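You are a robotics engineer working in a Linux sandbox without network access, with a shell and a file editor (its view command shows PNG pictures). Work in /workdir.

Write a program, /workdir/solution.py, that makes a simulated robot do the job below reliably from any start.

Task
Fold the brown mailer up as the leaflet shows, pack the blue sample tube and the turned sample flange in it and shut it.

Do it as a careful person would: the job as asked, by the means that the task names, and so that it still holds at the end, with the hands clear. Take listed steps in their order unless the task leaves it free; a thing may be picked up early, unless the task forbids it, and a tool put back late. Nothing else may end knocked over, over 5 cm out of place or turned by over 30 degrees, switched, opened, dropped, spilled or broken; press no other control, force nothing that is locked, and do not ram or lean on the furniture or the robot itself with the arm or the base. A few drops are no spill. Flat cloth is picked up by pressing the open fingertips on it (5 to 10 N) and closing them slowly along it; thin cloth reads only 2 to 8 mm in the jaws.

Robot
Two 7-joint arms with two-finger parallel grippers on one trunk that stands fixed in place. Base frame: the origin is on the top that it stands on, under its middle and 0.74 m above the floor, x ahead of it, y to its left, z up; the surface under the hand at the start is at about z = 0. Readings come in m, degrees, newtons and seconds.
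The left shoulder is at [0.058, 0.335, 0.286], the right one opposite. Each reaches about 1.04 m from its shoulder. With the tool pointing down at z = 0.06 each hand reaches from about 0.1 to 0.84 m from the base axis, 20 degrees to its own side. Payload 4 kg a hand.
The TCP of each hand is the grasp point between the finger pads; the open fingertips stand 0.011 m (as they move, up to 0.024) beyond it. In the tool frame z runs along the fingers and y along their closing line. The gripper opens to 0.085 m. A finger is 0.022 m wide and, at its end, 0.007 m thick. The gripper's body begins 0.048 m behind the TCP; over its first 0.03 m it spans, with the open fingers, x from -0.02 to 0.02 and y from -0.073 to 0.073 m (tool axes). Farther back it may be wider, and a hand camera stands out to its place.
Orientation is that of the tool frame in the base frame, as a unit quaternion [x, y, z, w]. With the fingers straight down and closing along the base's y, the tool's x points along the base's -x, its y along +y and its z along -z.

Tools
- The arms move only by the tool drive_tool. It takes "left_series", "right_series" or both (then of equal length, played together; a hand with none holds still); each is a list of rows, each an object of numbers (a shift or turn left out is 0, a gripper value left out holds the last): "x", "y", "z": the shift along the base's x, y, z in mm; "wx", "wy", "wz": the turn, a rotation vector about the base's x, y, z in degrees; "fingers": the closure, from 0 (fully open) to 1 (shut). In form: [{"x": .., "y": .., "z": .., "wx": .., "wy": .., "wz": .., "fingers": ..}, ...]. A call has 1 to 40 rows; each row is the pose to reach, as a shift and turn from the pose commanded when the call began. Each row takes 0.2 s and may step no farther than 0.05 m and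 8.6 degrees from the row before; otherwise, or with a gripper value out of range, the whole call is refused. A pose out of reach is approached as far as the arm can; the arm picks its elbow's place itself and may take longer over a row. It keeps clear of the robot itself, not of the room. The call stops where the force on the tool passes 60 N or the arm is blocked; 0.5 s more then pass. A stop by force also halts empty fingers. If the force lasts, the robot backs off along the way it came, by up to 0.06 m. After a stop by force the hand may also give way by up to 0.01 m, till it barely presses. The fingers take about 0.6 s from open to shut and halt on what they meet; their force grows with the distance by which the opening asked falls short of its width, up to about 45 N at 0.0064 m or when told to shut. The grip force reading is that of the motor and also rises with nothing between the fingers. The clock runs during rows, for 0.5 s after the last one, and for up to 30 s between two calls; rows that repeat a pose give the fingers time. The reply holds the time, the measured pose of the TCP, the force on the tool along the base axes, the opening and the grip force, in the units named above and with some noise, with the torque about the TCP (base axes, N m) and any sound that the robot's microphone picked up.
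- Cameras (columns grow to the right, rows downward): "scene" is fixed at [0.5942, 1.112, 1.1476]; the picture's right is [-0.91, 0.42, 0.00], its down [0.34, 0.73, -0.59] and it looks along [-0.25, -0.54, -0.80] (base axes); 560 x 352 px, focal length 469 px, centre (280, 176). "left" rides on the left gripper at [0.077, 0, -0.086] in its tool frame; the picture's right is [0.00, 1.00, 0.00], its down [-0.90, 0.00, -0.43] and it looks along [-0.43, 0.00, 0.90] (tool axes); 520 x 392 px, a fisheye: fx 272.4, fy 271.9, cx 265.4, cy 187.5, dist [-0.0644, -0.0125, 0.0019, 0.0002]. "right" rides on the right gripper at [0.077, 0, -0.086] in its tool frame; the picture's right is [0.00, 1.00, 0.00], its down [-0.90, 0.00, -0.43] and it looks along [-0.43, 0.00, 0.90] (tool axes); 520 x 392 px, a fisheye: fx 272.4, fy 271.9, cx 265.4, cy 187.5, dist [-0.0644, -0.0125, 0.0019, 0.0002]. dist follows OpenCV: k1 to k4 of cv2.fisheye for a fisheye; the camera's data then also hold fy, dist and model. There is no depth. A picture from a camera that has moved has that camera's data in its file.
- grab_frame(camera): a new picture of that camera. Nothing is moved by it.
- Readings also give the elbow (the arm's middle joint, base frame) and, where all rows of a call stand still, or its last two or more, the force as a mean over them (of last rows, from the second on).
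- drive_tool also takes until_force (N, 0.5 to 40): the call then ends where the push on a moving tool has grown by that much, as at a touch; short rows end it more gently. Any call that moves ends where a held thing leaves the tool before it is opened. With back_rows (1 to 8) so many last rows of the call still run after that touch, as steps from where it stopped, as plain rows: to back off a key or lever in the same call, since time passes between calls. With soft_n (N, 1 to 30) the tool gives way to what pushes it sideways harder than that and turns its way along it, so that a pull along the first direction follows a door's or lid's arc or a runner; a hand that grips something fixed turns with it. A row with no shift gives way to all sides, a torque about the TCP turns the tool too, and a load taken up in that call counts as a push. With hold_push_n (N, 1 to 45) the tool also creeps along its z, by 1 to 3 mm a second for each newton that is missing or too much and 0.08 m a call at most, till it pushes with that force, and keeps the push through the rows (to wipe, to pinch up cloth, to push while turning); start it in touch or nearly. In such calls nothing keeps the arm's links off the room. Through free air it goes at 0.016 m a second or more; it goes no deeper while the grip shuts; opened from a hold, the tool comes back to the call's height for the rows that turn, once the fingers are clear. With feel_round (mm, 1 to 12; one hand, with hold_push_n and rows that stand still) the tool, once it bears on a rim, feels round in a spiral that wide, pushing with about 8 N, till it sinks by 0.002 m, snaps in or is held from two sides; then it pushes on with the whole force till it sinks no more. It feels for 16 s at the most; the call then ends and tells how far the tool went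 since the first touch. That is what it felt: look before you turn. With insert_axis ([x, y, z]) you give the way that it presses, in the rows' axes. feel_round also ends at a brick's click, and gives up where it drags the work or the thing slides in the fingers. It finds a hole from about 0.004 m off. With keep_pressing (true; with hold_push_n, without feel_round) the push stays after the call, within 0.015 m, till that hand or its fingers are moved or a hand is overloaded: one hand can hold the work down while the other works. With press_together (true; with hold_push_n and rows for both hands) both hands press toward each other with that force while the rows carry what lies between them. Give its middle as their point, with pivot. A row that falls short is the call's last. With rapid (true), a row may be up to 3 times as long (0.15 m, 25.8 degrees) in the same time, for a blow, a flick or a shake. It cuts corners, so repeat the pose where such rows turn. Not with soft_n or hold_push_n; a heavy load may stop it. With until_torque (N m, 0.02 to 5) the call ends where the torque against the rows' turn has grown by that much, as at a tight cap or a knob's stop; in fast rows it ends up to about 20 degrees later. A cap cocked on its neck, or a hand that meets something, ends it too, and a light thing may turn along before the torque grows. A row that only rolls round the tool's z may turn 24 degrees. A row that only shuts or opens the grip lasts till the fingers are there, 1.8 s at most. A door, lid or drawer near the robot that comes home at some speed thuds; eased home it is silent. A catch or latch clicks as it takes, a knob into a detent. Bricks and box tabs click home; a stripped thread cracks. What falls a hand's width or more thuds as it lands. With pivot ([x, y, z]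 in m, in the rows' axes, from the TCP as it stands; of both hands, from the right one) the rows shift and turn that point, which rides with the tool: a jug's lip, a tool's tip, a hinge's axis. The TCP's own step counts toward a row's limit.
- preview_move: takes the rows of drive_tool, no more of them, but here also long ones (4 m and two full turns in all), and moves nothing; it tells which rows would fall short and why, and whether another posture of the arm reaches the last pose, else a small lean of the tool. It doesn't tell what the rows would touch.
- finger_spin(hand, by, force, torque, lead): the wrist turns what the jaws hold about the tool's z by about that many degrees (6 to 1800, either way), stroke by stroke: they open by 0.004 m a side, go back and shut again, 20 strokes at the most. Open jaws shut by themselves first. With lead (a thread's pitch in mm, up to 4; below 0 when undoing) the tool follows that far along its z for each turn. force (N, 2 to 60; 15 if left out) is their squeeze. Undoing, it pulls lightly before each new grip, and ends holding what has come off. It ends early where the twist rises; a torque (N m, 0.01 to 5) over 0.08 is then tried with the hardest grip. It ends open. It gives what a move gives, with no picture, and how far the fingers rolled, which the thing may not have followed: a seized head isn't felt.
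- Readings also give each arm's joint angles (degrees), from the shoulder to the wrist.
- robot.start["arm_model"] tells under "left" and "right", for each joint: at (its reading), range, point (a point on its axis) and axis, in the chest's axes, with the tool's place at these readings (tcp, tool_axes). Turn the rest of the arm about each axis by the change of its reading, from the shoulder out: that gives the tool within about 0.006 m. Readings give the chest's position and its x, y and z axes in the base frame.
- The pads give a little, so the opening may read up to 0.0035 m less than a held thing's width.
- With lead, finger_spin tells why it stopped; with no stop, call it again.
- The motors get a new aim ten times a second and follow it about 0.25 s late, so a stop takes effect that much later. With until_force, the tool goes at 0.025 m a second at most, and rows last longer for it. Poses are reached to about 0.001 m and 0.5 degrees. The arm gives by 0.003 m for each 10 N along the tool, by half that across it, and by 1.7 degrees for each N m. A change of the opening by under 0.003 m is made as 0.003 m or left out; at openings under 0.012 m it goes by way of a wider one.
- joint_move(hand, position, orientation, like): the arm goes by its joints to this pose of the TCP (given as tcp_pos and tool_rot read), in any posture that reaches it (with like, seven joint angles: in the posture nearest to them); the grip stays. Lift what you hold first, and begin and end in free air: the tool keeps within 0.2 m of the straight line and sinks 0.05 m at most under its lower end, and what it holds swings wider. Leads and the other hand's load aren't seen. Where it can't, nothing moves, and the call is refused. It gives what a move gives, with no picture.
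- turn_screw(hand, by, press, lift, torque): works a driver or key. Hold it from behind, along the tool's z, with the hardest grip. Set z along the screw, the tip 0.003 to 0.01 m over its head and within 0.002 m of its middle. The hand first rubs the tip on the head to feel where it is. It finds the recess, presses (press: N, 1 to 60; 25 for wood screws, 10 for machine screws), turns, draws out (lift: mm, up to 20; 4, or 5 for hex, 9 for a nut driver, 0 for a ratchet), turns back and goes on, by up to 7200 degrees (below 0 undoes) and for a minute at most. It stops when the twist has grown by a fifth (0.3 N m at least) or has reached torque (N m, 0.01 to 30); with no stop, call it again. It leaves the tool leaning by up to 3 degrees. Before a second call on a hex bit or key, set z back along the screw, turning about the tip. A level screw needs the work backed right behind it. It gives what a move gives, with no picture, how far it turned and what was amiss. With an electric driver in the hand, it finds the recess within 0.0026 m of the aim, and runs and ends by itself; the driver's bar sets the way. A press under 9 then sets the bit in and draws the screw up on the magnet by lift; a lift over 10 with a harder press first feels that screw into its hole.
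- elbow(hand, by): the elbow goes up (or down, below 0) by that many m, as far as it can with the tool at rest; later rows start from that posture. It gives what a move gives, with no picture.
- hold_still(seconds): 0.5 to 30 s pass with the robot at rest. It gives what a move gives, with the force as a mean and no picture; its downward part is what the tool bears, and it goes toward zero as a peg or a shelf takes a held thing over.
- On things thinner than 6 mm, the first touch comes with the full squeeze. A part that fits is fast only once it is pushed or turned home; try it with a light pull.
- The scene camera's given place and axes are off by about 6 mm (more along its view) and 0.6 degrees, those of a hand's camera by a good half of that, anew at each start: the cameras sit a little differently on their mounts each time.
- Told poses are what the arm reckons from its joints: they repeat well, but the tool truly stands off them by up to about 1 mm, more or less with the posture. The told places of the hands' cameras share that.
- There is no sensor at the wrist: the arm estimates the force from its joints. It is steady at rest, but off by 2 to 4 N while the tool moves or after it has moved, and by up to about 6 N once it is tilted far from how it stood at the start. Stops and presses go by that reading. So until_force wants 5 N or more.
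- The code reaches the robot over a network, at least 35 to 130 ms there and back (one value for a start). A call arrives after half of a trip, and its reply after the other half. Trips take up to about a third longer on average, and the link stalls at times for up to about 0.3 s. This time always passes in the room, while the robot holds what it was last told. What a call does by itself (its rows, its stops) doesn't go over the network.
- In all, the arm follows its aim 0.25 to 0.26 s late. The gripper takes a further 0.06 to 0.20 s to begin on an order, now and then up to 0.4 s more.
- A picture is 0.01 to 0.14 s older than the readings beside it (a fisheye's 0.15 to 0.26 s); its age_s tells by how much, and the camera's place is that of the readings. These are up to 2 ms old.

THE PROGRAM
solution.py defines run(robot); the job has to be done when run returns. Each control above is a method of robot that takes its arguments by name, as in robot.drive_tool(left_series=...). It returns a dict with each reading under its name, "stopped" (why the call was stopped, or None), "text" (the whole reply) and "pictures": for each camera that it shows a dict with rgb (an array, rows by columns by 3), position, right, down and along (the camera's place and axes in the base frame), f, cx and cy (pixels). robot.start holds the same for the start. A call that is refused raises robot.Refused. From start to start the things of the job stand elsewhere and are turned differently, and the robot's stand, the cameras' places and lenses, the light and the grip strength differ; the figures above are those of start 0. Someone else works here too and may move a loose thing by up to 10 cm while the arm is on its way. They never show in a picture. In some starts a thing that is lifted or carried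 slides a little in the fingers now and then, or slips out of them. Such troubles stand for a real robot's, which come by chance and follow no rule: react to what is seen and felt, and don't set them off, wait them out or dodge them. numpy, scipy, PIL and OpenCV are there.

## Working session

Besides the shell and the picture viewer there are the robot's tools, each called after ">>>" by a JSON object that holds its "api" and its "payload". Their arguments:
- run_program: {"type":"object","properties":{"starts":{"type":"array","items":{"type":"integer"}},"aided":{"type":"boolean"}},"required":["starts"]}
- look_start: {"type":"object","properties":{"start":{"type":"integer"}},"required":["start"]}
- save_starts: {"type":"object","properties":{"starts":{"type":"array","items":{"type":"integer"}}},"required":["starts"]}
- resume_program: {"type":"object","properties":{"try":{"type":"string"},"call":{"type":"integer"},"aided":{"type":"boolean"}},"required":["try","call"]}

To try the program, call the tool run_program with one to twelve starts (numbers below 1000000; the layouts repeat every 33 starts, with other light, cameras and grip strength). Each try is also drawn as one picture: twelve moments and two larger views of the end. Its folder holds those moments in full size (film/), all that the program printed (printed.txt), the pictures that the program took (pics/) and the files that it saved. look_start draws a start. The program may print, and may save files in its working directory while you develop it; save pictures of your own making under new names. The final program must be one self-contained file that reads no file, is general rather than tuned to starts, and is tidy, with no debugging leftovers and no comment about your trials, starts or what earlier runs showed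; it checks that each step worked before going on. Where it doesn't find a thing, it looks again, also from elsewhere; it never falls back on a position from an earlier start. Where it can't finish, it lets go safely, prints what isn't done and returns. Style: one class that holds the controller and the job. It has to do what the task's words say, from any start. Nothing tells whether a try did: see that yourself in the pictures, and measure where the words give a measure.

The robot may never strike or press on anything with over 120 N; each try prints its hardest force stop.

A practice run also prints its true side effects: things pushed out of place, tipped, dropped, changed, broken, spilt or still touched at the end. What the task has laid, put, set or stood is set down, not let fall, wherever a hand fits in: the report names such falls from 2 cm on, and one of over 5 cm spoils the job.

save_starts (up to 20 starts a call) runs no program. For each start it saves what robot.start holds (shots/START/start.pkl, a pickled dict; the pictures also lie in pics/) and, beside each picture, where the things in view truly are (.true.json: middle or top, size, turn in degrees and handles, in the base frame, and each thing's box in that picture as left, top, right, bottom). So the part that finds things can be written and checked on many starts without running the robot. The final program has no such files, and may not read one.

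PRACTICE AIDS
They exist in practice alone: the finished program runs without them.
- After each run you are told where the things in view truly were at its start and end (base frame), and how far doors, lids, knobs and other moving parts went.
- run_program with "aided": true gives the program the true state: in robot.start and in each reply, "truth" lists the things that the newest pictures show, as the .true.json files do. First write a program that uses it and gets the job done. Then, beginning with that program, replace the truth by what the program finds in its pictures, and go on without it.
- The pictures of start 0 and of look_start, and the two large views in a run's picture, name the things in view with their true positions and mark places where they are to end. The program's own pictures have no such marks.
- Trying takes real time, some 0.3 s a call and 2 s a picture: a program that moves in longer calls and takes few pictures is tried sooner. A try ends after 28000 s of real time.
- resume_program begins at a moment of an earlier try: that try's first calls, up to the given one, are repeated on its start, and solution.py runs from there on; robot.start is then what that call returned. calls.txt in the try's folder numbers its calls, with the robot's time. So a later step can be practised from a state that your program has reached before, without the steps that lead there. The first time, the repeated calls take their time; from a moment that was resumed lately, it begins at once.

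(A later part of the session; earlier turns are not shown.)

```bash
cd /workdir && cat src/c_fold.py src/d_do.py
```

```text
    # ---- The folds

    @staticmethod
    def against(point, normal, rot, length=0.0):
        """Where the shut fingertips stand when they just touch a plane through a point from the normal's side."""
        depth = 11 * abs(normal @ rot[:, 0]) + 8 * abs(normal @ rot[:, 1]) + length * max(normal @ rot[:, 2], 0)
        return point + normal * depth

    @staticmethod
    def beside(point, outward, rot):
        """Where the shut fingertips stand when their end touches a point from a side."""
        return point + rot[:, :2] @ ([11, 8] * np.clip(4 * np.asarray(outward) @ rot[:, :2], -1, 1))

    def over_bend(self, sign, x, rot):
        """Keys that push the front (-1) or back (+1) wall over by its outer face, and let it come back."""
        keys = []
        for angle, then in ((90, None), (115, None), (135, None), (158 + 2 * sign, "dwell"), (110, None)):
            cos, sin = heading(angle)
            along, normal = np.array([0, sign * cos, sin]), np.array([0, sign * sin, -cos])
            touch = np.array([x, sign * 59, CARD / 2]) + 48 * along + CARD / 2 * normal
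            keys.append(Key(self.beside(touch, (0, sign, 0), rot), rot, 0, 10, then))
        return keys

    def rub(self, outward, camera, give, way):
        """Keys that set the shut fingertips down outside an edge and then lead their inner side along
        a way of (point, lean, pace)."""
        outward = np.array([*outward, 0.0])
        rots = [attitude(camera, lean * outward[:2]) for _, lean, _ in way]
        keys = [Key(self.beside(np.array(point, float), outward, rot), rot, 0, pace)
                for (point, _, pace), rot in zip(way, rots)]
        down = keys[0]._replace(tip=keys[0].tip + 20 * outward, pace=10, then="touch")
        return [withdrawn(down, 30), down, keys[0]._replace(then="feel", give=give * outward)] + keys[1:]

    def raise_flap(self, x, crease, edge, camera, angle):
        """Keys that get a fingertip under a flap that reaches from one y to another and stands at an angle."""
        sign, length = np.sign(edge), abs(edge - crease)
        if angle > 20:
            rot = attitude(camera, (0, 15 * sign))
            return [Key((x, edge + sign * y, z), rot, 0, 10) for y, z in ((35, 70), (22, 8), (-20, 12))]
        return self.rub((0, sign), camera, 10, [
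            ((x, crease + sign * (length * heading(angle)[0] - press), length * heading(angle)[1]), lean, 4) for
            angle, lean, press in ((0, 0, 10), (10, 0, 10), (20, 0, 10), (30, 4, 9), (40, 10, 8), (48, 15, 6))])

    def front_fold(self, shape):
        """Rub the front wall's edge up with a fingertip, then bend the wall past upright till it sets."""
        strokes = []
        for camera in ((0, -1), (1, 0), (-1, 0), (0, 1)):
            for x in (30, -30):
                keys = self.raise_flap(x, -59, -121.5, camera, shape["front"])
                rot = keys[-1].rot
                strokes.append(keys + self.over_bend(-1, x, rot) + [Key((x, -100, 50), rot), Key((x, -110, 90), rot)])
        return Fold("front wall", strokes, [shape] + [{**shape, "front": a} for a in (50, 90, 120, 145)]
                    + [{**shape, "front": 88, "front ear+": -20, "front ear-": -20}],
                    self.holds([(0, 15), (-25, 15), (25, 15), (0, 35)], 44), 36, {"front": 68}, (0, -8))

    def handle_fold(self, shape):
        """Lift the tuck flap a little, as a handle for the back wall, while the other hand holds the lid down."""
        strokes = []
        for camera in ((0, 1), (1, 0), (-1, 0), (0, -1)):
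            keys = self.raise_flap(0, 236.4, 292.5, camera, shape["tuck"])
            rot = keys[-1].rot
            touch = self.on_card({"tuck": 64}, "tuck", 0, 280)[0]
            keys.append(Key(self.beside(touch, (0, 1, 0), rot), rot, 0, 4, "dwell"))
            strokes.append(keys + [Key((0, 305, 36), rot, 0, 10), Key((0, 315, 70), rot)])
        holds = [hold._replace(tip=np.add(hold.tip, (0, 176, 0))) for hold in self.holds([(0, -10), (0, 10)], 44)]
        return Fold("handle", strokes, [shape] + [{**shape, "tuck": angle} for angle in (64, 32)], holds, 36,
                    {"tuck": 16}, (0, 8))

    def back_fold(self, shape):
        """Pinch the tuck flap and pull lid and back wall up by it, taut, so that the wall's crease is
        the one that gives. Then bend the wall past upright from behind till it sets."""
        strokes, slope = [], shape["back"] + shape["lid"] + shape["tuck"]
        hinge = np.array([0, 59, CARD / 2])
        root = self.on_card(shape, "tuck", 0, 236.4)[0]
        start = np.degrees(np.arctan2(*(root - hinge)[:0:-1]))
        for camera in (1, -1):
            rot = attitude((camera, 0), (0, np.clip(90 - slope, -10, 28)))
            grip = Key(root - 32 * rot[:, 2], rot, 30, 8, "grip")
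            wide = grip._replace(tip=grip.tip - camera * np.clip(50 - slope, 0, 24) / 2 * rot[:, 1], gap=76, then=None)
            keys = [withdrawn(wide, 50), wide, grip]
            for angle, pull, lean in ((10, -1, 28), (20, -1, 28), (30, 0, 28), (45, 0, 28), (60, 0, 28), (75, -1, 28),
                                      (92, -1, 22), (110, -2, 14)):
                rot = attitude((camera, 0), (0, lean))
                if angle > min(start, 100):
                    keys.append(Key(hinge + (177.4 + pull) * np.r_[0, heading(angle)] - 32 * rot[:, 2], rot, 0, 10))
            keys[-1] = keys[-1]._replace(then="dwell")
            keys.append(keys[-1]._replace(gap=40, then="pause"))
            keys.append(withdrawn(keys[-1], 45))
            rot = attitude((0, 1), (0, 30))
            keys += [Key((0, y, z), rot, 0, pace) for y, z, pace in (
                (175, 252, 25), (265, 195, 25), (265, 110, 25), (205, 25, 20), (140, 20, 12), (100, 31, 10), (86, 40, 10))]
            strokes.append(keys + self.over_bend(1, 0, rot) + [Key((0, 110, 50), rot), Key((0, 170, 60), rot)])
        return Fold("back wall", strokes, [shape] + [{**shape, "back": back, "lid": lid, "tuck": tuck} for back, lid, tuck in (
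            (0, 0, 60), (45, 0, 17), (105, 0, -30), (82, -23, 5))],
                    [Key((x, -25, CARD), attitude((0, -1), (lean, -18)), 44) for lean in (0, 20, -20) for x in (0, 35, -35)],
                    28, {"back": 68})

    def ear_fold(self, shape, side, sign):
        """Swing an ear of the front (-1) or back (+1) wall round, past square, till it sets."""
        wall = "back" if sign > 0 else "front"
        name = f"{wall} ear{'+' if side > 0 else '-'}"
        cos, sin = heading(shape[wall] if sign > 0 else 88)
        along, inward = np.array([0, sign * cos, sin]), np.array([0, -sign * sin, cos])
        outward = np.array([side, 0.0, 0.0])
        root = np.array([side * 100, sign * 59, CARD / 2])

        def key(angle, radius=40, off=0.0, pace=8):
            late = np.clip((angle - 20) / 70, 0, 1)
            rot = attitude((side, 0), (side * (34 - 20 * late), -10) if sign > 0 else (side * 10, 12 * late - 12))
            cos, sin = heading(angle)
            normal = sin * outward - cos * inward
            touch = (root + (20 + 8 * late) * along + radius * (cos * outward + sin * inward)
                     + (CARD / 2 + off) * normal)
            return Key(self.against(touch, normal, rot, 22), rot, 0, pace)

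        start = min(shape[name], 0) - 10
        keys = [key(start, 85, 12, 20), key(start, 51, 15, 20)]
        keys.insert(0, keys[0]._replace(tip=keys[0].tip + 50 * UP))
        keys += [key(10, 52), key(35, 49), key(60, 44), key(90), key(120), key(146)._replace(then="dwell"),
                 key(110), key(66, 42)]
        keys.append(keys[-1]._replace(tip=keys[-1].tip + 60 * UP + 15 * outward, pace=20))
        return Fold(name, [keys], [{**shape, name: a} for a in (shape[name], 90, 140, 80)],
                    self.holds([(-side * 35, -5), (-side * 55, -5)], 45) if sign > 0 else
                    self.wall_grips((-side * 30, -side * 55)), 10 + 10 * sign, {name: 62})

    @staticmethod
    def straddle(side, inner, outer, pace=4, then=None):
        """The key that puts the ends of the two pads at two places (x, z) across a side wall."""
        (x, z), (across, rise) = np.add(inner, outer) / 2, np.subtract(outer, inner)
        lean = np.degrees(np.arctan2(-rise, across))
        return Key((side * x, -2, z), attitude((0, -1), (side * lean, 0)), np.hypot(across, rise), pace, then)

    def side_fold(self, shape, side, holds):
        """Rub a side wall's edge up, pinch it and raise the wall till it sets."""
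        mark = "+" if side > 0 else "-"

        def bent(outer, top, inner):
            return {**shape, "outer" + mark: outer, "top" + mark: top, "inner" + mark: inner}

        def pinch(stage, gap=0, then=None):
            touch, normal = self.on_card(stage, "inner" + mark, side * 205, -2)
            lean = np.degrees(np.arctan2(-normal[2], side * normal[0]))
            return Key(touch - CARD / 2 * normal, attitude((0, -1), (side * lean, 0)), gap, 10, then)

        height = self.on_card(shape, "inner" + mark, side * 233, -2)[0][2]
        keys = self.rub((side, 0), (0, -1), 5, [((side * x, -2, z), lean, pace) for x, z, lean, pace in (
            (230, 0, 0, 4), (229, 12, 0, 5), (224, 30, 4, 6), (213, 46, 10, 6), (203, 52, 10, 6), (225, 75, 20, 15))])
        grip = pinch(bent(0, 10, 42) if height < 45 else shape, 58, "grip")
        keys = keys * int(height < 18) + ([grip._replace(tip=grip.tip + [side * 32, 0, rise], pace=20, then=None)
                                        for rise in (45, 0)] if height < 45 else [withdrawn(grip, 50)])
        keys += [grip] + [pinch(bent(20, 10, 32)), pinch(bent(45, 10, 24))] * int(height < 70)
        keys += [pinch(bent(80, 7, 10), 0, "dwell"), pinch(bent(60, 10, 20)), pinch(bent(50, 10, 20), 30)]
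        keys.append(withdrawn(keys[-1], 45))
        return Fold("side wall" + mark, [keys], [shape] + [bent(*angles) for angles in (
            (45, 10, 24), (90, 20, 20), (45, 12, 14))], holds, 26, {"outer" + mark: 30}, (4 * side, 0))

    def lock_fold(self, shape, side, holds=None):
        """Press the strip on top of a side wall flat till it sets, roll the inner wall over the ears,
        pinch its foot to the outer wall and press its tabs home."""
        mark = "+" if side > 0 else "-"
        keys = []
        for x, z, lean, pace, then in (
                (235, 125, 25, 25, None), (230, 32, 30, 25, None), (176, 34, 30, 15, None), (158, 57, 28, 8, None),
                (136, 72, 22, 8, None), (111, 78, 14, 6, None), (104, 74, 8, 3, None), (96, 72, 4, 3, None),
                (84, 70, 0, 3, None), (82, 62, 0, 3, None), (84, 58, 0, 3, "dwell"), (88, 74, 0, 4, None),
                (120, 92, 10, 10, None), (175, 100, 20, 15, None)) * int(shape["top" + mark] + shape["inner" + mark] < 65):
            rot = attitude((0, -1), (side * lean, 0))
            keys.append(Key(self.beside(np.array([side * x, -2, z]), (side, 0, 0), rot), rot, 0, pace, then))
        keys += [self.straddle(side, *key) for key in (
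            ((175, 135), (222, 112), 20), ((170, 84), (217, 60), 20), ((115, 86), (162, 58), 10), ((87, 82), (136, 54), 8),
            ((68, 74), (118, 46), 6), ((60, 62), (109, 42), 5), ((63, 50), (108, 38)), ((68, 38), (108, 32)),
            ((73, 24), (108, 22)), ((79, 16), (107, 16)), ((87, 18), (106, 18), 3),
            ((96.5, 22), (103.5, 22), 2, "pause"), ((96.5, 3), (103.5, 3), 2, "pause"),
            ((60, 12), (140, 12), 20, "pause"), ((60, 90), (140, 90), 20), ((100, 85), (100, 85), 20, "pause"),
            ((100, 70), (100, 70), 8), ((100, 54), (100, 54), 3, "pause"), ((100, 70), (100, 70), 5),
            ((100, 120), (100, 120), 25))]
        shapes = [shape, *({**shape, "outer" + mark: 90, "top" + mark: top, "inner" + mark: 20} for top in (20, 75)),
                  {**shape, **LOCKED[side]}]
        return Fold("inner wall" + mark, [keys], shapes, holds or self.ear_grips(shape, -side), 0,
                    {"outer" + mark: 82, "top" + mark: 70, "inner" + mark: 70})

    @staticmethod
    def ear_grips(shape, side):
        """Ways to pinch a back ear, tip the back wall till the ear meets the floor and ease it back to just
        short of upright, where neither wall nor ears are in the way of the side wall's top."""
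        def key(back, lean, camera, gap):
            cos, sin = heading(back)
            return Key(np.array([side * 102, 59 + 22 * cos - 29 * sin, 22 * sin + 29 * cos + CARD / 2]),
                       attitude((0, camera), (0, lean + 82 - back)), gap, 15, "grip")
        return [key(shape["back"], lean, camera, 40)._replace(
            give=[withdrawn(key(back, lean, camera, 0), -8)._replace(pace=3) for back in (95, 88)])
            for camera in (-1, 1) for lean in (0, -12, 12, -25)]

    @staticmethod
    def wall_grips(places, press=5):
        """Ways to pinch the standing front wall, upright ones first, and press it down by some mm."""
        grips = [Key((x, -60, 34), attitude((camera, 0), (lean, -2)), 44, 15, "grip")
                 for lean in (0, 15, -15, 28, -28) for x in places for camera in (1, -1)]
        return [key._replace(give=[Key(key.tip - press * UP, key.rot, 0, 4)]) if press else key for key in grips]

    @staticmethod
    def on_card(shape, name, x, y):
        """Where a point on the underside of the flat blank is in a shape, and the normal there."""
        rot, shift = panel_frames(shape)[name]
        return rot @ [x, y, 0] + shift, -rot[:, 2]

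    def wing_fold(self, shape, side):
        """Swing a wing of the lid round from behind, past square, while the other hand pinches the lid."""
        name = "wing" + ("+" if side > 0 else "-")
        keys = []
        for angle, lean, off, pace, then in (
                (0, (34, 24), 16, 15, None), (0, (34, 24), 0, 8, None), (25, (34, 18), 0, 8, None),
                (55, (34, 12), 0, 8, None), (85, (30, 6), 0, 8, None), (115, (26, 0), 0, 8, None),
                (148, (22, 0), 0, 8, "dwell"), (115, (26, 0), 0, 10, None), (75, (30, 6), 12, 12, None)):
            rot = attitude((side, 0), (side * lean[0], lean[1]))
            touch, normal = self.on_card({**shape, name: angle}, name, side * 130, 185)
            keys.append(Key(self.beside(touch + off * normal, normal, rot), rot, 0, pace, then))
        keys = [withdrawn(keys[0], 60)] + keys + [withdrawn(keys[-1], 60)]
        grips = []
        for x in (0, -30):
            touch, normal = self.on_card(shape, "lid", side * x, 226)
            grips += [Key(touch - CARD / 2 * normal, attitude((camera, 0), (lean, self.slope(normal))), 70, 15, "grip")
                      for lean in (0, -side * 12) for camera in (-side, side)]
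        return Fold(name, [keys], [{**shape, name: angle} for angle in (0, 60, 148, 86)], grips, 0, {name: 72})

    @staticmethod
    def slope(normal):
        """How far a panel with some normal leans back."""
        return -np.degrees(np.arctan2(normal[2], normal[1]))

    def tuck_fold(self, shape):
        """Pinch the tuck flap and bend it forward while the lid goes back, till both creases set."""
        strokes = []
        shapes = [{**shape, "lid": lid, "tuck": tuck} for lid, tuck in (
            (shape["lid"], shape["tuck"]), (-36, 40), (-48, 62), (-58, 84), (-66, 104), (-52, 80), (-38, 58))]
        for x, camera in ((0, 1), (0, -1), (45, 1), (-45, -1)):
            keys = []
            for stage, then in zip(shapes, ("grip", None, None, None, "dwell", None, None)):
                touch, normal = self.on_card(stage, "tuck", x, 266)
                rot = attitude((camera, 0), (0, self.slope(normal)))
                keys.append(Key(touch - CARD / 2 * normal, rot, 60 * (then == "grip"), 10, then))
            keys.append(keys[-1]._replace(gap=40, pace=15, then="pause"))
            strokes.append([withdrawn(keys[0], 60)] + keys + [withdrawn(keys[-1], 60)])
        return Fold("tuck flap", strokes, shapes, self.wall_grips((65, -65)), 0, {"tuck": 42})

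    def lid_fold(self, shape):
        """Swing the lid over with one finger, turn the tuck flap in with the other and press the lid home."""
        strokes = []
        way = ((shape["lid"], 32, 12), (shape["lid"], 32, 0), (-15, 32, 0), (5, 32, 0), (25, 28, 0), (42, 18, 0), (55, 6, 0))
        for camera in (1, -1):
            def key(rear, front, pace=8, then=None):
                """The key that puts the ends of the two pads at two places."""
                _, across, drop = rear - front
                return Key((rear + front) / 2, attitude((camera, 0), (0, -np.degrees(np.arctan2(drop, across)))),
                           np.hypot(across, drop), pace, then)

            def on_lid(lid, off=0):
                touch, normal = self.on_card({**shape, "lid": lid}, "lid", 0, 208)
                return touch + off * normal

            def ahead(rear, lean, gap):
                return rear + gap * np.array([0, -heading(lean)[0], heading(lean)[1]])

            keys = [key(on_lid(lid, off), ahead(on_lid(lid, off), lean, 82), 10) for lid, lean, off in way]
            keys += [key(on_lid(lid), self.on_card({**shape, "lid": lid, "tuck": tuck}, "tuck", 0, 236.4 + radius)[0], 5)
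                     for lid, tuck, radius in ((56, 62, 36), (56, 88, 34), (57, 112, 32), (63, 112, 31), (70, 107, 28))]
            keys += [key(on_lid(lid), ahead(on_lid(lid), lean, gap), pace, then) for lid, lean, gap, pace, then in (
                (72, -15, 62, 8, None), (82, -5, 62, 5, None), (94, -5, 62, 3, "dwell"), (80, -5, 62, 3, None))]
            strokes.append([withdrawn(keys[0], 70)] + keys + [withdrawn(keys[-1], 70)])
        holds = [Key((side * 103, -8, 66 - 11 * heading(lean)[1]), attitude((side * camera, 0), (side * lean, 0)), 50)
                 for lean in (20, 30) for camera in (1, -1) for side in (1, -1)]
        shapes = [{**shape, "lid": lid, "tuck": tuck} for lid, tuck in ((shape["lid"], 58), (0, 58), (30, 58), (56, 58))]
        return Fold("lid", strokes, shapes + [FOLDED], holds, 20, {"lid": 84, "tuck": 80})

    @staticmethod
    def holds(places, gap):
        """Ways to press both fingertips on the mailer's floor, upright ones first."""
        return [Key((x, y, CARD), attitude(heading(camera), lean * heading(camera)), gap)
                for lean in (0, 15, -15, 28, -28) for x, y in places for camera in range(0, 360, 30)
                if abs(y) + (gap / 2 + 7) * abs(heading(camera)[0]) + 11 * abs(heading(camera)[1]) < 52]
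    # ---- Doing a fold

    def approach(self, hand, keys, poses=None, pose=None):
        """Bring a hand to the first of some keys, with the other hand out of the way of them all."""
        poses = self.pose[None] if poses is None else poses
        arms = [self.reach(hand, *tool_pose(poses, key), key.gap)[2:] for key in keys]
        swept = np.vstack([balls for balls, _ in arms]).reshape(-1, 3), np.tile(arms[0][1], len(keys) * len(poses))
        if self.holder is None and ball_gap(*swept, *self.present_balls(OTHER[hand])) < 0.04:
            self.park(OTHER[hand], swept)
        self.travel(hand, *tool_pose(self.pose if pose is None else pose, keys[0]), keys[0].gap)

    def take_hold(self, hand, key, *force):
        """Press the fingertips on the card or, for a key that says so, pinch it between them."""
        if key.then == "grip":
            self.approach(hand, [withdrawn(key, 65), key])
            self.glance(hand)
            self.stroke(hand, [key, *(key.give or ())])
        else:
            self.approach(hand, [raised(key, 70), key])
            self.glance(hand)
            self.bear_on(hand, key, *force)
        self.holder = hand

    def bear_on(self, hand, key, force, brace=(0, 0)):
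        """Lower a hand onto the card till it presses with about a force, and with some more sideways."""
        touch = tool_pose(self.pose, raised(key, 0))[0]
        self.move(hand, touch + 0.008 * UP)
        wanted = self.force(hand) + spin(self.pose[2]) @ [-brace[0], -brace[1], force]
        shift, depth, pressed = np.zeros(3), force * 0.00025, 0.0
        for _ in range(5):
            if not self.move(hand, touch + shift - depth * UP, pace=0.005) or self.measured(hand)[0][2] < touch[2] - 0.008:
                raise Failed(f"the {hand} hand finds nothing to press on")
            missing = wanted - self.force(hand)
            pressed = force - missing[2]
            deeper = np.clip(depth * force / max(pressed, 1.0), depth / 2, min(depth + 0.008, 0.02)) - depth
            if abs(deeper) < 0.001 + 0.08 * depth and np.linalg.norm(missing[:2]) < 3:
                break
            shift, depth = shift - 0.0005 * missing * [1, 1, 0], depth + deeper
        if pressed < 0.5 * force:
            raise Failed(f"the {hand} hand does not press")

    def let_go(self, key):
        hand, self.holder = self.holder, None
        if key.then == "grip":
            key = (key.give or [key])[-1]._replace(gap=key.gap, pace=15, then="pause")
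            self.stroke(hand, [key, withdrawn(key, 65)])
        else:
            self.stroke(hand, [raised(key, 10)._replace(pace=10), raised(key, 80)._replace(pace=40)])

    def stroke(self, hand, keys):
        """Lead a hand through keys. After a touch, heights count from the table as it was felt."""
        way, lift = [], 0.0
        for index, key in enumerate(keys):
            position, rot = tool_pose(self.pose, key)
            way.append((position + (lift - 0.002 * (key.then == "touch")) * UP, rot, key.gap, key.pace / 1000))
            if key.then or index == len(keys) - 1:
                if not self.drive({hand: way}):
                    raise Failed(f"the {hand} hand was stopped in a fold")
                way = []
            if key.then == "touch":
                lift = self.measured(hand)[0][2] - position[2] - 0.0003
            elif key.then == "feel":
                self.feel_edge(hand, key, lift)
            elif key.then == "dwell":
                self.call("hold_still", seconds=7)
            elif key.then == "grip":
                self.move(hand, tool_pose(self.pose, key._replace(gap=0))[0], gap=0, pace=0.005)
                if not 0.7 < self.opening(hand) < 13:
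                    raise Failed(f"the card is not between the fingers of the {hand} hand")

    def feel_edge(self, hand, key, lift):
        """Correct the mailer's pose till the arm gives as much as a key against an edge asks for."""
        outward = spin(self.pose[2]) @ unit(key.give)
        for _ in range(5):
            missing = np.linalg.norm(key.give) / 1000 - (self.measured(hand)[0] - self.aim[hand][0]) @ outward
            if -0.0012 < missing < 0.0002 * np.linalg.norm(key.give):
                return
            self.pose = self.pose - missing * outward
            self.move(hand, tool_pose(self.pose, key)[0] + lift * UP, pace=0.004)
        raise Failed(f"the {hand} hand does not find the edge of the card")

    def perform(self, fold, worker, keys, hold):
        self.take_hold(OTHER[worker], hold, fold.force, fold.brace)
        self.approach(worker, keys)
        self.stroke(worker, keys[1:])
        self.shape = fold.shapes[-1]
        self.let_go(hold)


    def attempt(self, action, *arguments):
        """Do something that may be tried again; if it fails, let go and draw the hands clear."""
        try:
            action(*arguments)
            return True
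        except Failed as trouble:
            print(f"Trouble: {trouble}.")
            self.back_off()
            return False

    def back_off(self):
        """Open what the fingers pinch and draw the hands back out of the work, the holding one last."""
        hands, self.holder = sorted(HANDS, key=lambda hand: hand == self.holder), None
        for hand in hands:
            position, rot = self.aim[hand] = self.measured(hand)
            if position[2] < 0.26:
                if self.opening(hand) - self.gap[hand] > (4 if self.gap[hand] else 0.7):
                    self.move(hand, gap=min(self.opening(hand) + 25, OPEN))
                self.move(hand, position - np.clip(0.17 - position[2], 0.06, 0.12) * rot[:, 2], pace=0.015)
```

```bash
cd /workdir && cat src/e_plan.py
```

```text
    # ---- Where to do a fold

    def usable_holds(self, fold):
        """For each stroke of a fold: the holds that keep clear of it and of the card, with their slack.

        A hand that has to press hard does so best upright.
        """
        if id(fold) not in self.hold_lists:
            cloud = np.vstack([card_points(shape, 8) for shape in fold.shapes] + [UP[None]])
            card = cKDTree(cloud[cloud[:, 2] > 0.012])
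            radii = hand_balls(0)[1]
            holders = np.array([key_balls(raised(hold, 0))[0] for hold in fold.holds])
            room = np.min([card.query(holders + height * UP)[0] - radii for height in (0, 0.03, 0.07)], 0) + 0.008
            room = room[:, 9 * (fold.holds[0].tip[2] > 2 * CARD):].min(-1)
            room = np.minimum(room, [0.02 - 0.0009 * fold.force * np.hypot(*hold.rot[:2, 2]) for hold in fold.holds])
            lists = []
            for keys in fold.strokes:
                gaps = np.min([ball_gap(key_balls(key)[0], radii, holders, radii) for key in keys], 0) - 0.008
                lists.append([(hold, clear + 0.01) for hold, clear in zip(fold.holds, np.minimum(room, gaps)) if clear > 0.002])
            self.hold_lists[id(fold)] = (fold, lists)
        return self.hold_lists[id(fold)][1]

    def card_slack(self, poses, shapes):
        """Clearance of the mailer in some shapes, at many poses. Flat card passes under the trunk."""
        cloud = np.vstack([card_points(shape, 30, filled=False) for shape in shapes])
        cloud = cloud[np.unique(np.round(cloud / 0.025), axis=0, return_index=True)[1]]
        floor = np.array([[x, y, 0] for x in (-0.1, 0.1) for y in (-0.06, 0.06)])
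        slack = self.table_margin(placed(poses, floor)).min(-1) - 0.01
        for part in np.array_split(np.flatnonzero(slack > -0.03), 1 + len(poses) // 3000):
            points = placed(poses[part], cloud)
            slack[part] = np.minimum(slack[part], self.room_distance(points).min(-1))
            if (cloud[:, 2] > 0.004).any():
                slack[part] = np.minimum(slack[part], self.trunk_distance(points[:, cloud[:, 2] > 0.004]).min(-1))
        return slack

    @staticmethod
    def footprint(shapes, keys=()):
        """A search tree of the places, in the mailer's frame, where card or fingers come near the table."""
        cloud = np.vstack([card_points(shape, 15) for shape in shapes] + [key_balls(key)[0] for key in keys])
        return cKDTree(cloud[cloud[:, 2] < 0.045, :2])

    def item_slack(self, poses, footprint, items=None):
        """Clearance of a footprint from the things to pack, at many poses of the mailer."""
        slack = np.ones(len(poses))
        for name, pose in (self.items if items is None else items).items():
            half, radius = ITEM_SIZES[name]
            for point in placed(pose, np.outer([-half, 0, half], [1, 0, 0])):
                offset = np.einsum("ni,nij->nj", point - poses * [1, 1, 0], spin(poses[:, 2]))
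                slack = np.minimum(slack, footprint.query(offset[:, :2])[0] - radius - 0.01)
        return slack

    def fold_slack(self, fold, poses, enough=0.03):
        """For each pose of the mailer: the best slack for a fold and the (hand, keys, hold) that give it."""
        base = self.card_slack(poses, fold.shapes)
        best, choice = np.zeros(len(poses)), np.full(len(poses), None)
        for keys, holds in zip(fold.strokes, self.usable_holds(fold)):
            for worker in HANDS:
                live = np.flatnonzero(np.minimum(base, enough) > best + 0.002)
                slack, roll, trail = base[live], None, []
                for index, key in enumerate(keys):
                    if not len(live):
                        break
                    position, rot = tool_pose(poses[live], key)
                    angles, room, balls, radii = self.reach(worker, position, rot, key.gap)
                    if key.then == "touch":
                        room = np.minimum(room, self.table_margin(position) - 0.015)
                    if roll is not None:
                        room[np.abs(angles[:, 5] - roll) > np.pi] = -1
                    if index % 3 == 1 or key.then:
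                        trail.append(balls[:, 8:].astype(np.float32))
                    keep = np.minimum(slack, room) > best[live]
                    live, slack, roll = live[keep], np.minimum(slack, room)[keep], angles[keep, 5]
                    trail = [part[keep] for part in trail]
                for hold, clear in holds:
                    todo = np.flatnonzero(np.minimum(np.minimum(slack, clear), enough) > best[live] + 0.002)
                    if not len(todo):
                        continue
                    room = np.minimum(slack[todo], clear)
                    for key in (withdrawn(hold, 65) if hold.then == "grip" else raised(hold, 70), hold):
                        position, rot = tool_pose(poses[live[todo]], key)
                        _, more, balls, radii = self.reach(OTHER[worker], position, rot, key.gap)
                        stretch = np.linalg.norm((position - self.shoulder[OTHER[worker]])[:, :2], axis=1)
                        more = np.minimum(more, 0.3 * (0.98 - 0.005 * fold.force - stretch))  # a long arm is soft
                        keep = np.minimum(room, more) > best[live[todo]]
                        todo, room, balls = todo[keep], np.minimum(room, more)[keep], balls[keep].astype(np.float32)
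                    for part in trail:
                        room = np.minimum(room, ball_gap(part[todo], radii[8:], balls[:, 8:], radii[8:]) - 0.008)
                    for index, value in zip(live[todo], room):
                        if value > best[index]:
                            best[index], choice[index] = value, (worker, keys, hold)
        return best, choice

    def handle_slack(self, hand, key, poses):
        return np.minimum(*(self.reach(hand, *tool_pose(poses, k), k.gap)[1] for k in (key, withdrawn(key, 65))))

    def cell(self, poses):
        """Indices of the grid poses nearest to some poses."""
        where = np.round(local(self.table, poses * [1, 1, 0])[..., :2] / GRID_STEP).astype(int)
        turn_index = np.round(poses[..., 2] / (2 * np.pi) * GRID[2]).astype(int)
        return np.ravel_multi_index((where[..., 0] + GRID[0] // 2, where[..., 1] + GRID[1] // 2, turn_index),
                                    GRID, mode=("clip", "clip", "wrap"))

    def chart(self, folds):
        """For a grid of mailer poses, find how much slack each fold has and where the mailer can be led."""
        cells = np.indices(GRID).reshape(3, -1).T
        self.grid = placed(self.table, (cells - np.array(GRID) // 2) * [GRID_STEP, GRID_STEP, 0])
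        self.grid[:, 2] = cells[:, 2] * 2 * np.pi / GRID[2]
        edges = []
        for step in ((1, 0, 0), (0, 1, 0), (1, 1, 0), (1, -1, 0), (0, 0, 1)):
            target = np.ravel_multi_index((cells + step).T, GRID, mode=("clip", "clip", "wrap"))
            edges.append((np.arange(len(cells)), target, np.full(len(cells), 0.5 * np.linalg.norm(step))))
        self.edges = [np.concatenate(part) for part in zip(*edges)]
        held = np.zeros(len(self.grid), bool)
        near = self.card_slack(self.grid, [FOLDED]) > 0
        for key in self.wall_grips((40, -40), 0)[::3]:
            for hand in HANDS:
                todo = np.flatnonzero(near & ~held)
                held[todo] = self.handle_slack(hand, key, self.grid[todo]) > 0.005
        near &= np.max([np.linalg.norm(self.grid[:, :2] - shoulder[:2], axis=1)
                        for shoulder in self.shoulder.values()], axis=0) < 0.95
        self.stages, self.push_ways = [], self.pushes()
        for fold in folds:
            slack, free = np.zeros(len(self.grid)), np.zeros(len(self.grid))
            slack[near] = self.fold_slack(fold, self.grid[near])[0]
            movable = held if self.stages else np.ones(len(self.grid), bool)
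            free[movable] = self.card_slack(self.grid[movable], fold.shapes[:1])
            self.stages.append(Stage(slack, free, self.footprint(fold.shapes, fold.strokes[0]),
                                     self.footprint(fold.shapes[:1])))

    @staticmethod
    def risk(slack):
        """The cost, in seconds, of working with little slack."""
        return np.where(slack > 0.003, 80 * np.clip(1 - slack / 0.028, 0, 1) ** 2, np.inf)

    def plan(self, first, item_cost):
        """For each fold from the first on: the cost of the rest if it is done at a grid pose, the cost if
        the mailer may be moved before, and the next grid pose on that way."""
        count, rest, policies = len(self.grid), 0.0, []
        for stage in self.stages[:first - 1 if first else None:-1]:
            here = rest + self.risk(stage.slack)
            live = np.flatnonzero(np.isfinite(here))
            here[live] += np.where(self.item_slack(self.grid[live], stage.busy) < 0.02, item_cost, 0)
            toll = np.where(stage.free > 0.008, np.where(stage.free > 0.025, 1.0, 4.0), np.inf)
            toll += 15 * (stage is self.stages[0])  # the flat blank has no handle and can only be pushed
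            live = np.flatnonzero(np.isfinite(toll))
            toll[live] += np.where(self.item_slack(self.grid[live], stage.covered) < 0.012, item_cost / 10, 0)
            start, end, weight = self.edges
            weight = np.r_[weight * (toll[start] + toll[end]) / 2, here + 1]
            start, end = np.r_[start, np.full(count, count)], np.r_[end, np.arange(count)]
            usable = np.isfinite(weight) & (start != end)
            graph = sparse.csr_matrix((weight[usable], (start[usable], end[usable])), (count + 1, count + 1))
            moved, onward = dijkstra(graph, False, count, return_predecessors=True)
            policies.insert(0, Policy(here, moved[:count] + REGRIP, onward[:count]))
            rest = np.minimum(here, moved[:count] + REGRIP)
        return policies

    def lead_way(self, stage, policy, shape, start):
        """Mailer poses, close together, that lead from a pose to where a fold is best done."""
        nearby = np.unique(self.cell(start + np.mgrid[-2:3, -2:3, -2:3].reshape(3, -1).T * [0.025, 0.025, 0.15]))
        offsets = self.grid[nearby] - start
        offsets[:, 2] = 0.25 * wrap(offsets[:, 2])
        cost = policy.moved[nearby] + 150 * np.linalg.norm(offsets, axis=1)
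        if not np.isfinite(cost.min()):
            raise Failed("there is no way to lead the mailer to where the next fold can be done")
        cells = [nearby[cost.argmin()]]
        while policy.onward[cells[-1]] < len(self.grid):
            cells.append(policy.onward[cells[-1]])
        corners = np.vstack([start, self.grid[cells]])

        def slack(poses):
            return np.minimum(self.card_slack(poses, [shape]), self.item_slack(poses, stage.covered))

        room, way, index = slack(corners), [start[None]], 0
        while index < len(corners) - 1:
            for goal in range(len(corners) - 1, index, -1):
                poses = between(way[-1][-1], corners[goal])
                if goal == index + 1 or (np.isfinite(policy.moved[self.cell(poses[3:])]).all() and
                                         slack(poses).min() >= min(room[index:goal + 1].min(), 0.02) - 0.002):
                    break
            way.append(poses[1:])
            index = goal
        return np.vstack(way)

    # ---- Moving the mailer

    def lead(self, way):
        """Slide the mailer along a way by its front wall, changing grips where needed."""
        while len(way) > 1:
            options = []
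            for order, key in enumerate(self.wall_grips((40, -40), 0)):
                for hand in HANDS:
                    roll = self.joints(hand, *tool_pose(way, key))[0][:, 5]
                    slack = self.handle_slack(hand, key, way)
                    good = np.cumprod((slack > 0) & (np.abs(np.diff(roll, prepend=roll[0])) < 1)).sum()
                    if good > 1:
                        options.append((good + 100 * min(slack[:good].min(), 0.02) - 0.02 * order, good, hand, key))
            if not options:
                raise Failed("no hand can lead the mailer on")
            _, good, hand, key = max(options, key=lambda option: option[0])
            self.approach(hand, [withdrawn(key, 65), key], way[:good])
            self.take_hold(hand, key)
            goals = tool_pose(way[np.r_[2:good:2, good - 1]], key._replace(gap=0))
            if not self.drive({hand: [(position, rot, 0, 0.03) for position, rot in zip(*goals)]}):
                raise Failed("the mailer is stuck")
            self.pose, way = way[good - 1], way[good - 1:]
            self.let_go(key)

    @staticmethod
    def pushes():
        """Ways to move the flat blank, as (keys, direction, steps of the blank, steps of the hand).

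        Pushed square at an edge, it slides in the way that costs the least friction work. Rubbed on
        top, it follows the fingertips half way, since they grip it no better than the table does.
        """
        edges = [((x, -121.5), 90, 76, (-20, 0, 20) if x == 0 else (0,)) for x in (-50, 0, 50)]
        edges.append(((0, 293), -90, 76, (-20, 0, 20)))
        for side in (1, -1):
            inward = 90 + 90 * side
            edges += [((side * 235, 0), inward, 52, (-15, 15)), ((side * 145, 190), inward, 22, (0,)),
                      ((side * 154.5, -84), inward, 20, (0,)), ((side * 204, -54), 90 + 2.3 * side, 40, (0,)),
                      ((side * 204, 54), -90 - 2.3 * side, 40, (0,)), ((side * 154.5, 84), inward, 20, (0,)),
                      ((side * 86.5, 258), inward, 8, (0,)), ((side * 122, 218.8), -90 - 19.6 * side, 22, (0,)),
                      ((side * 142, -110.2), 90 + 29.8 * side, 8, (0,))]
        support, pushes = card_points({}, 15)[:, :2], []
        for point, inward, gap, offsets in edges:
            normal, along = heading(inward), heading(inward + 90)
            keys = [Key((*(point - 11 * normal), 0), attitude(camera * normal), gap) for camera in (1, -1)]
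            for offset in offsets:
                contact = (point + offset * along) / 1000
                swing = (support - contact) @ [[0, 1], [-1, 0]]
                drift, rate = optimize.fmin(
                    lambda twist: np.linalg.norm(normal + twist[0] * along + twist[1] * swing, axis=1).sum(),
                    (0.1, 0.5), disp=False)
                step = 0.02 * np.r_[normal + drift * along - rate * contact @ [[0, 1], [-1, 0]], rate]
                step[:2] = spin(step[2] / 2)[:2, :2] @ step[:2]
                steps = [np.zeros(3)]
                for _ in range(11):
                    steps.append(composed(steps[-1], step))
                pushes.append((keys, normal, np.array(steps), np.array(steps)))
        for middle, length in (((0, 0), 6), ((0, 190), 6), ((150, 0), 4), ((-150, 0), 4)):
            for direction in range(0, 360, 45):
                steps = np.outer(0.018 * np.arange(length), [*heading(direction), 0])
                keys = [Key((*(middle - 500 * steps[-1, :2]), CARD), attitude(heading(camera), lean * heading(camera)))
                        for lean in (0, 20) for camera in range(0, 360, 90)]
                pushes.append((keys, None, steps, 2 * steps))
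        return pushes

    def possible_pushes(self, starts):
        """Every push that a hand can make from some poses, as (start's index, cost, whether a thing to
        pack is in its way, push)."""
        found = {}
        for number, (keys, inward, steps, hand_steps) in enumerate(self.push_ways):
            ways, tracks = composed(starts[:, None], steps), composed(starts[:, None], hand_steps)
            card = self.card_slack(ways.reshape(-1, 3), [{}]).reshape(len(starts), -1)
            items = self.item_slack(ways.reshape(-1, 3), self.stages[0].covered).reshape(len(starts), -1)
            for key, hand in ((key, hand) for key in keys for hand in HANDS):
                position, rot = tool_pose(tracks, key)
                if self.joints(hand, position[:, 0], rot[:, 0])[1].max() < 0.015:
                    continue
                angles, slack, balls, radii = self.reach(hand, position, rot, key.gap)
                slack = np.minimum(slack, self.table_margin(position) - 0.04)
                slack[:, 0] -= 0.012
                good = ((slack > 0.003) & (card >= np.minimum(card[:, :1] - 0.001, 0.025))
                        & (np.abs(angles[..., 5] - angles[:, :1, 5]) < 2.5))
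                blocked = np.maximum.accumulate((items < np.minimum(items[:, :1] - 0.001, 0.025))
                                                | ((self.item_distance(balls) - radii).min(-1) < 0.025), axis=1)
                cost = REGRIP + np.arange(len(steps)) + 300 * np.maximum(0.025 - np.minimum.accumulate(slack, axis=1), 0)
                for row, step in np.argwhere(np.cumprod(good, axis=1)[:, 1:]) + [0, 1]:
                    if cost[row, step] < found.get((number, row, step), (0, np.inf))[1]:
                        found[number, row, step] = (row, cost[row, step], blocked[row, step], Push(
                            hand, key, inward, ways[row, :step + 1], tracks[row, :step + 1]))
        return list(found.values())

    def push_plan(self, fold, policy):
        """A good series of pushes toward a pose for the first fold that leaves room for error."""
        waiting, seen, best = [(0.0, 0.0, False, self.pose, [])], set(), (np.inf, [])
        for rounds in range(30):
            beam = []
            waiting.sort(key=lambda state: -state[0])
            while waiting and len(beam) < 24:
                state = waiting.pop()
                place = tuple(np.round(state[3] / [0.025, 0.025, 0.15]))
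                if place not in seen and state[0] + 0.4 * state[1] + 10 < best[0]:
                    seen.add(place)
                    beam.append(state)
            if not beam or (best[1] and rounds > len(best[1]) + 1):
                break
            moves = self.possible_pushes(np.array([state[3] for state in beam]))
            states = [(beam[row][1] + cost + ITEM_COST * (blocked and not beam[row][2]), blocked or beam[row][2],
                       push.way[-1], beam[row][4] + [push]) for row, cost, blocked, push in moves]
            if not states:
                continue
            costs, ends = np.array([state[0] for state in states]), np.array([state[2] for state in states])
            error = np.array([0.014 + 0.0012 * len(move[3].way) for move in moves])[:, None, None]
            around = self.cell(ends[:, None] + np.r_[np.zeros((1, 3)), np.eye(3), -np.eye(3)] * error * [1, 1, 4])
            moved = policy.moved[around[:, 0]]
            done = costs + np.minimum(policy.here[around], moved[:, None] + 120).mean(1)
            tried = np.argsort(done)[:40]
            done = done[tried] + self.risk(self.fold_slack(fold, ends[tried])[0]) / 2
            if done.min() < best[0]:
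                best = (done.min(), states[tried[done.argmin()]][3])
            waiting += [(0.6 * state[0] + rest, *state) for state, rest in zip(states, moved) if np.isfinite(rest)]
        return best[1]

    def push(self, hand, key, inward, way, track):
        """Move the flat blank along a way, with the fingertips on the table at its edge or on top of it."""
        start = key if inward is None else key._replace(tip=key.tip - np.r_[14 * inward, 0])
        self.approach(hand, [raised(start, 50), key], track)
        self.glance(hand)
        if inward is None:
            self.bear_on(hand, key, 14)
        else:
            self.stroke(hand, [start._replace(pace=10, then="touch")])
        height = self.aim[hand][0][2] + 0.0005 * (inward is not None)
        goals = [(np.r_[position[:2], height], rot, key.gap, 0.02) for position, rot in zip(*tool_pose(track, key))]
        if not self.drive({hand: goals}):
            raise Failed("the blank is stuck")
        self.pose = track[-1]
        self.stroke(hand, [raised(start, 3), raised(start, 60)._replace(pace=40)])
        self.pose = way[-1]

    def sweeps(self, index, policies, pose):
        """Where the mailer will probably be if a fold is done at a pose, as (poses, footprint) for all that follows."""
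        swept = [(pose[None], self.stages[index].busy)]
        for stage, policy in zip(self.stages[index + 1:], policies[1:]):
            cells = [self.cell(pose)]
            if policy.moved[cells[0]] < policy.here[cells[0]]:
                while policy.onward[cells[-1]] < len(self.grid):
                    cells.append(policy.onward[cells[-1]])
                swept.append((self.grid[cells], stage.covered))
                pose = self.grid[cells[-1]]
            swept.append((pose[None], stage.busy))
        return swept

    def ready(self, fold, stage, policies, patience):
        """The (hand, keys, hold) for a fold if the mailer is best left where it is for it."""
        (slack,), (choice,) = self.fold_slack(fold, self.pose[None])
        cell = self.cell(self.pose)
        rest = min(policies[1].here[cell], policies[1].moved[cell], 1e4) if policies[1:] else 0.0
        if self.item_slack(self.pose[None], stage.busy)[0] < 0.008:
            rest += ITEM_COST
        return choice if self.risk(slack) + rest < policies[0].moved[cell] + patience else None

    def bring(self, index, fold):
        """Move the mailer till a fold can be done; returns the working hand, its keys and the hold."""
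        stage, flat, pushes = self.stages[index], index == 0, []
        if not flat:
            live = stage.slack > 0
            stage.slack[live] = np.maximum(self.fold_slack(fold, self.grid[live])[0], 1e-6)
        for attempt in range(28):
            policies = self.plan(index, ITEM_COST)
            choice = self.ready(fold, stage, policies, (8 if flat else 20) * attempt + 30 * flat)
            if choice:
                swept = [(self.pose[None], stage.busy)]
            elif flat:
                pushes = self.push_plan(fold, policies[0])
                if not pushes:
                    break
                swept = [(push.way, self.footprint([{}], [push.key])) for push in pushes]
            else:
                swept = [(self.lead_way(stage, policies[0], fold.shapes[0], self.pose), stage.covered)]
            blocking = [name for name in self.items if self.blocks(name, *swept[0])]
            if blocking:
                self.attempt(self.put_aside, blocking[0], swept + self.sweeps(index, policies, swept[-1][0][-1]))
            elif choice:
                return choice
            else:
                self.attempt(*((self.push, *pushes[0]) if flat else (self.lead, swept[0][0])))
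                self.locate()
        raise Failed(f"the mailer cannot be brought to where its {fold.name} can be folded")

    def blocks(self, name, poses, footprint):
        """Whether a thing to pack lies in the way of a footprint that goes through some poses."""
        slack = self.item_slack(poses, footprint, {name: self.items[name]})
        return slack.min() < 0.008 and (len(slack) == 1 or slack.min() < slack[0] - 0.001)
```

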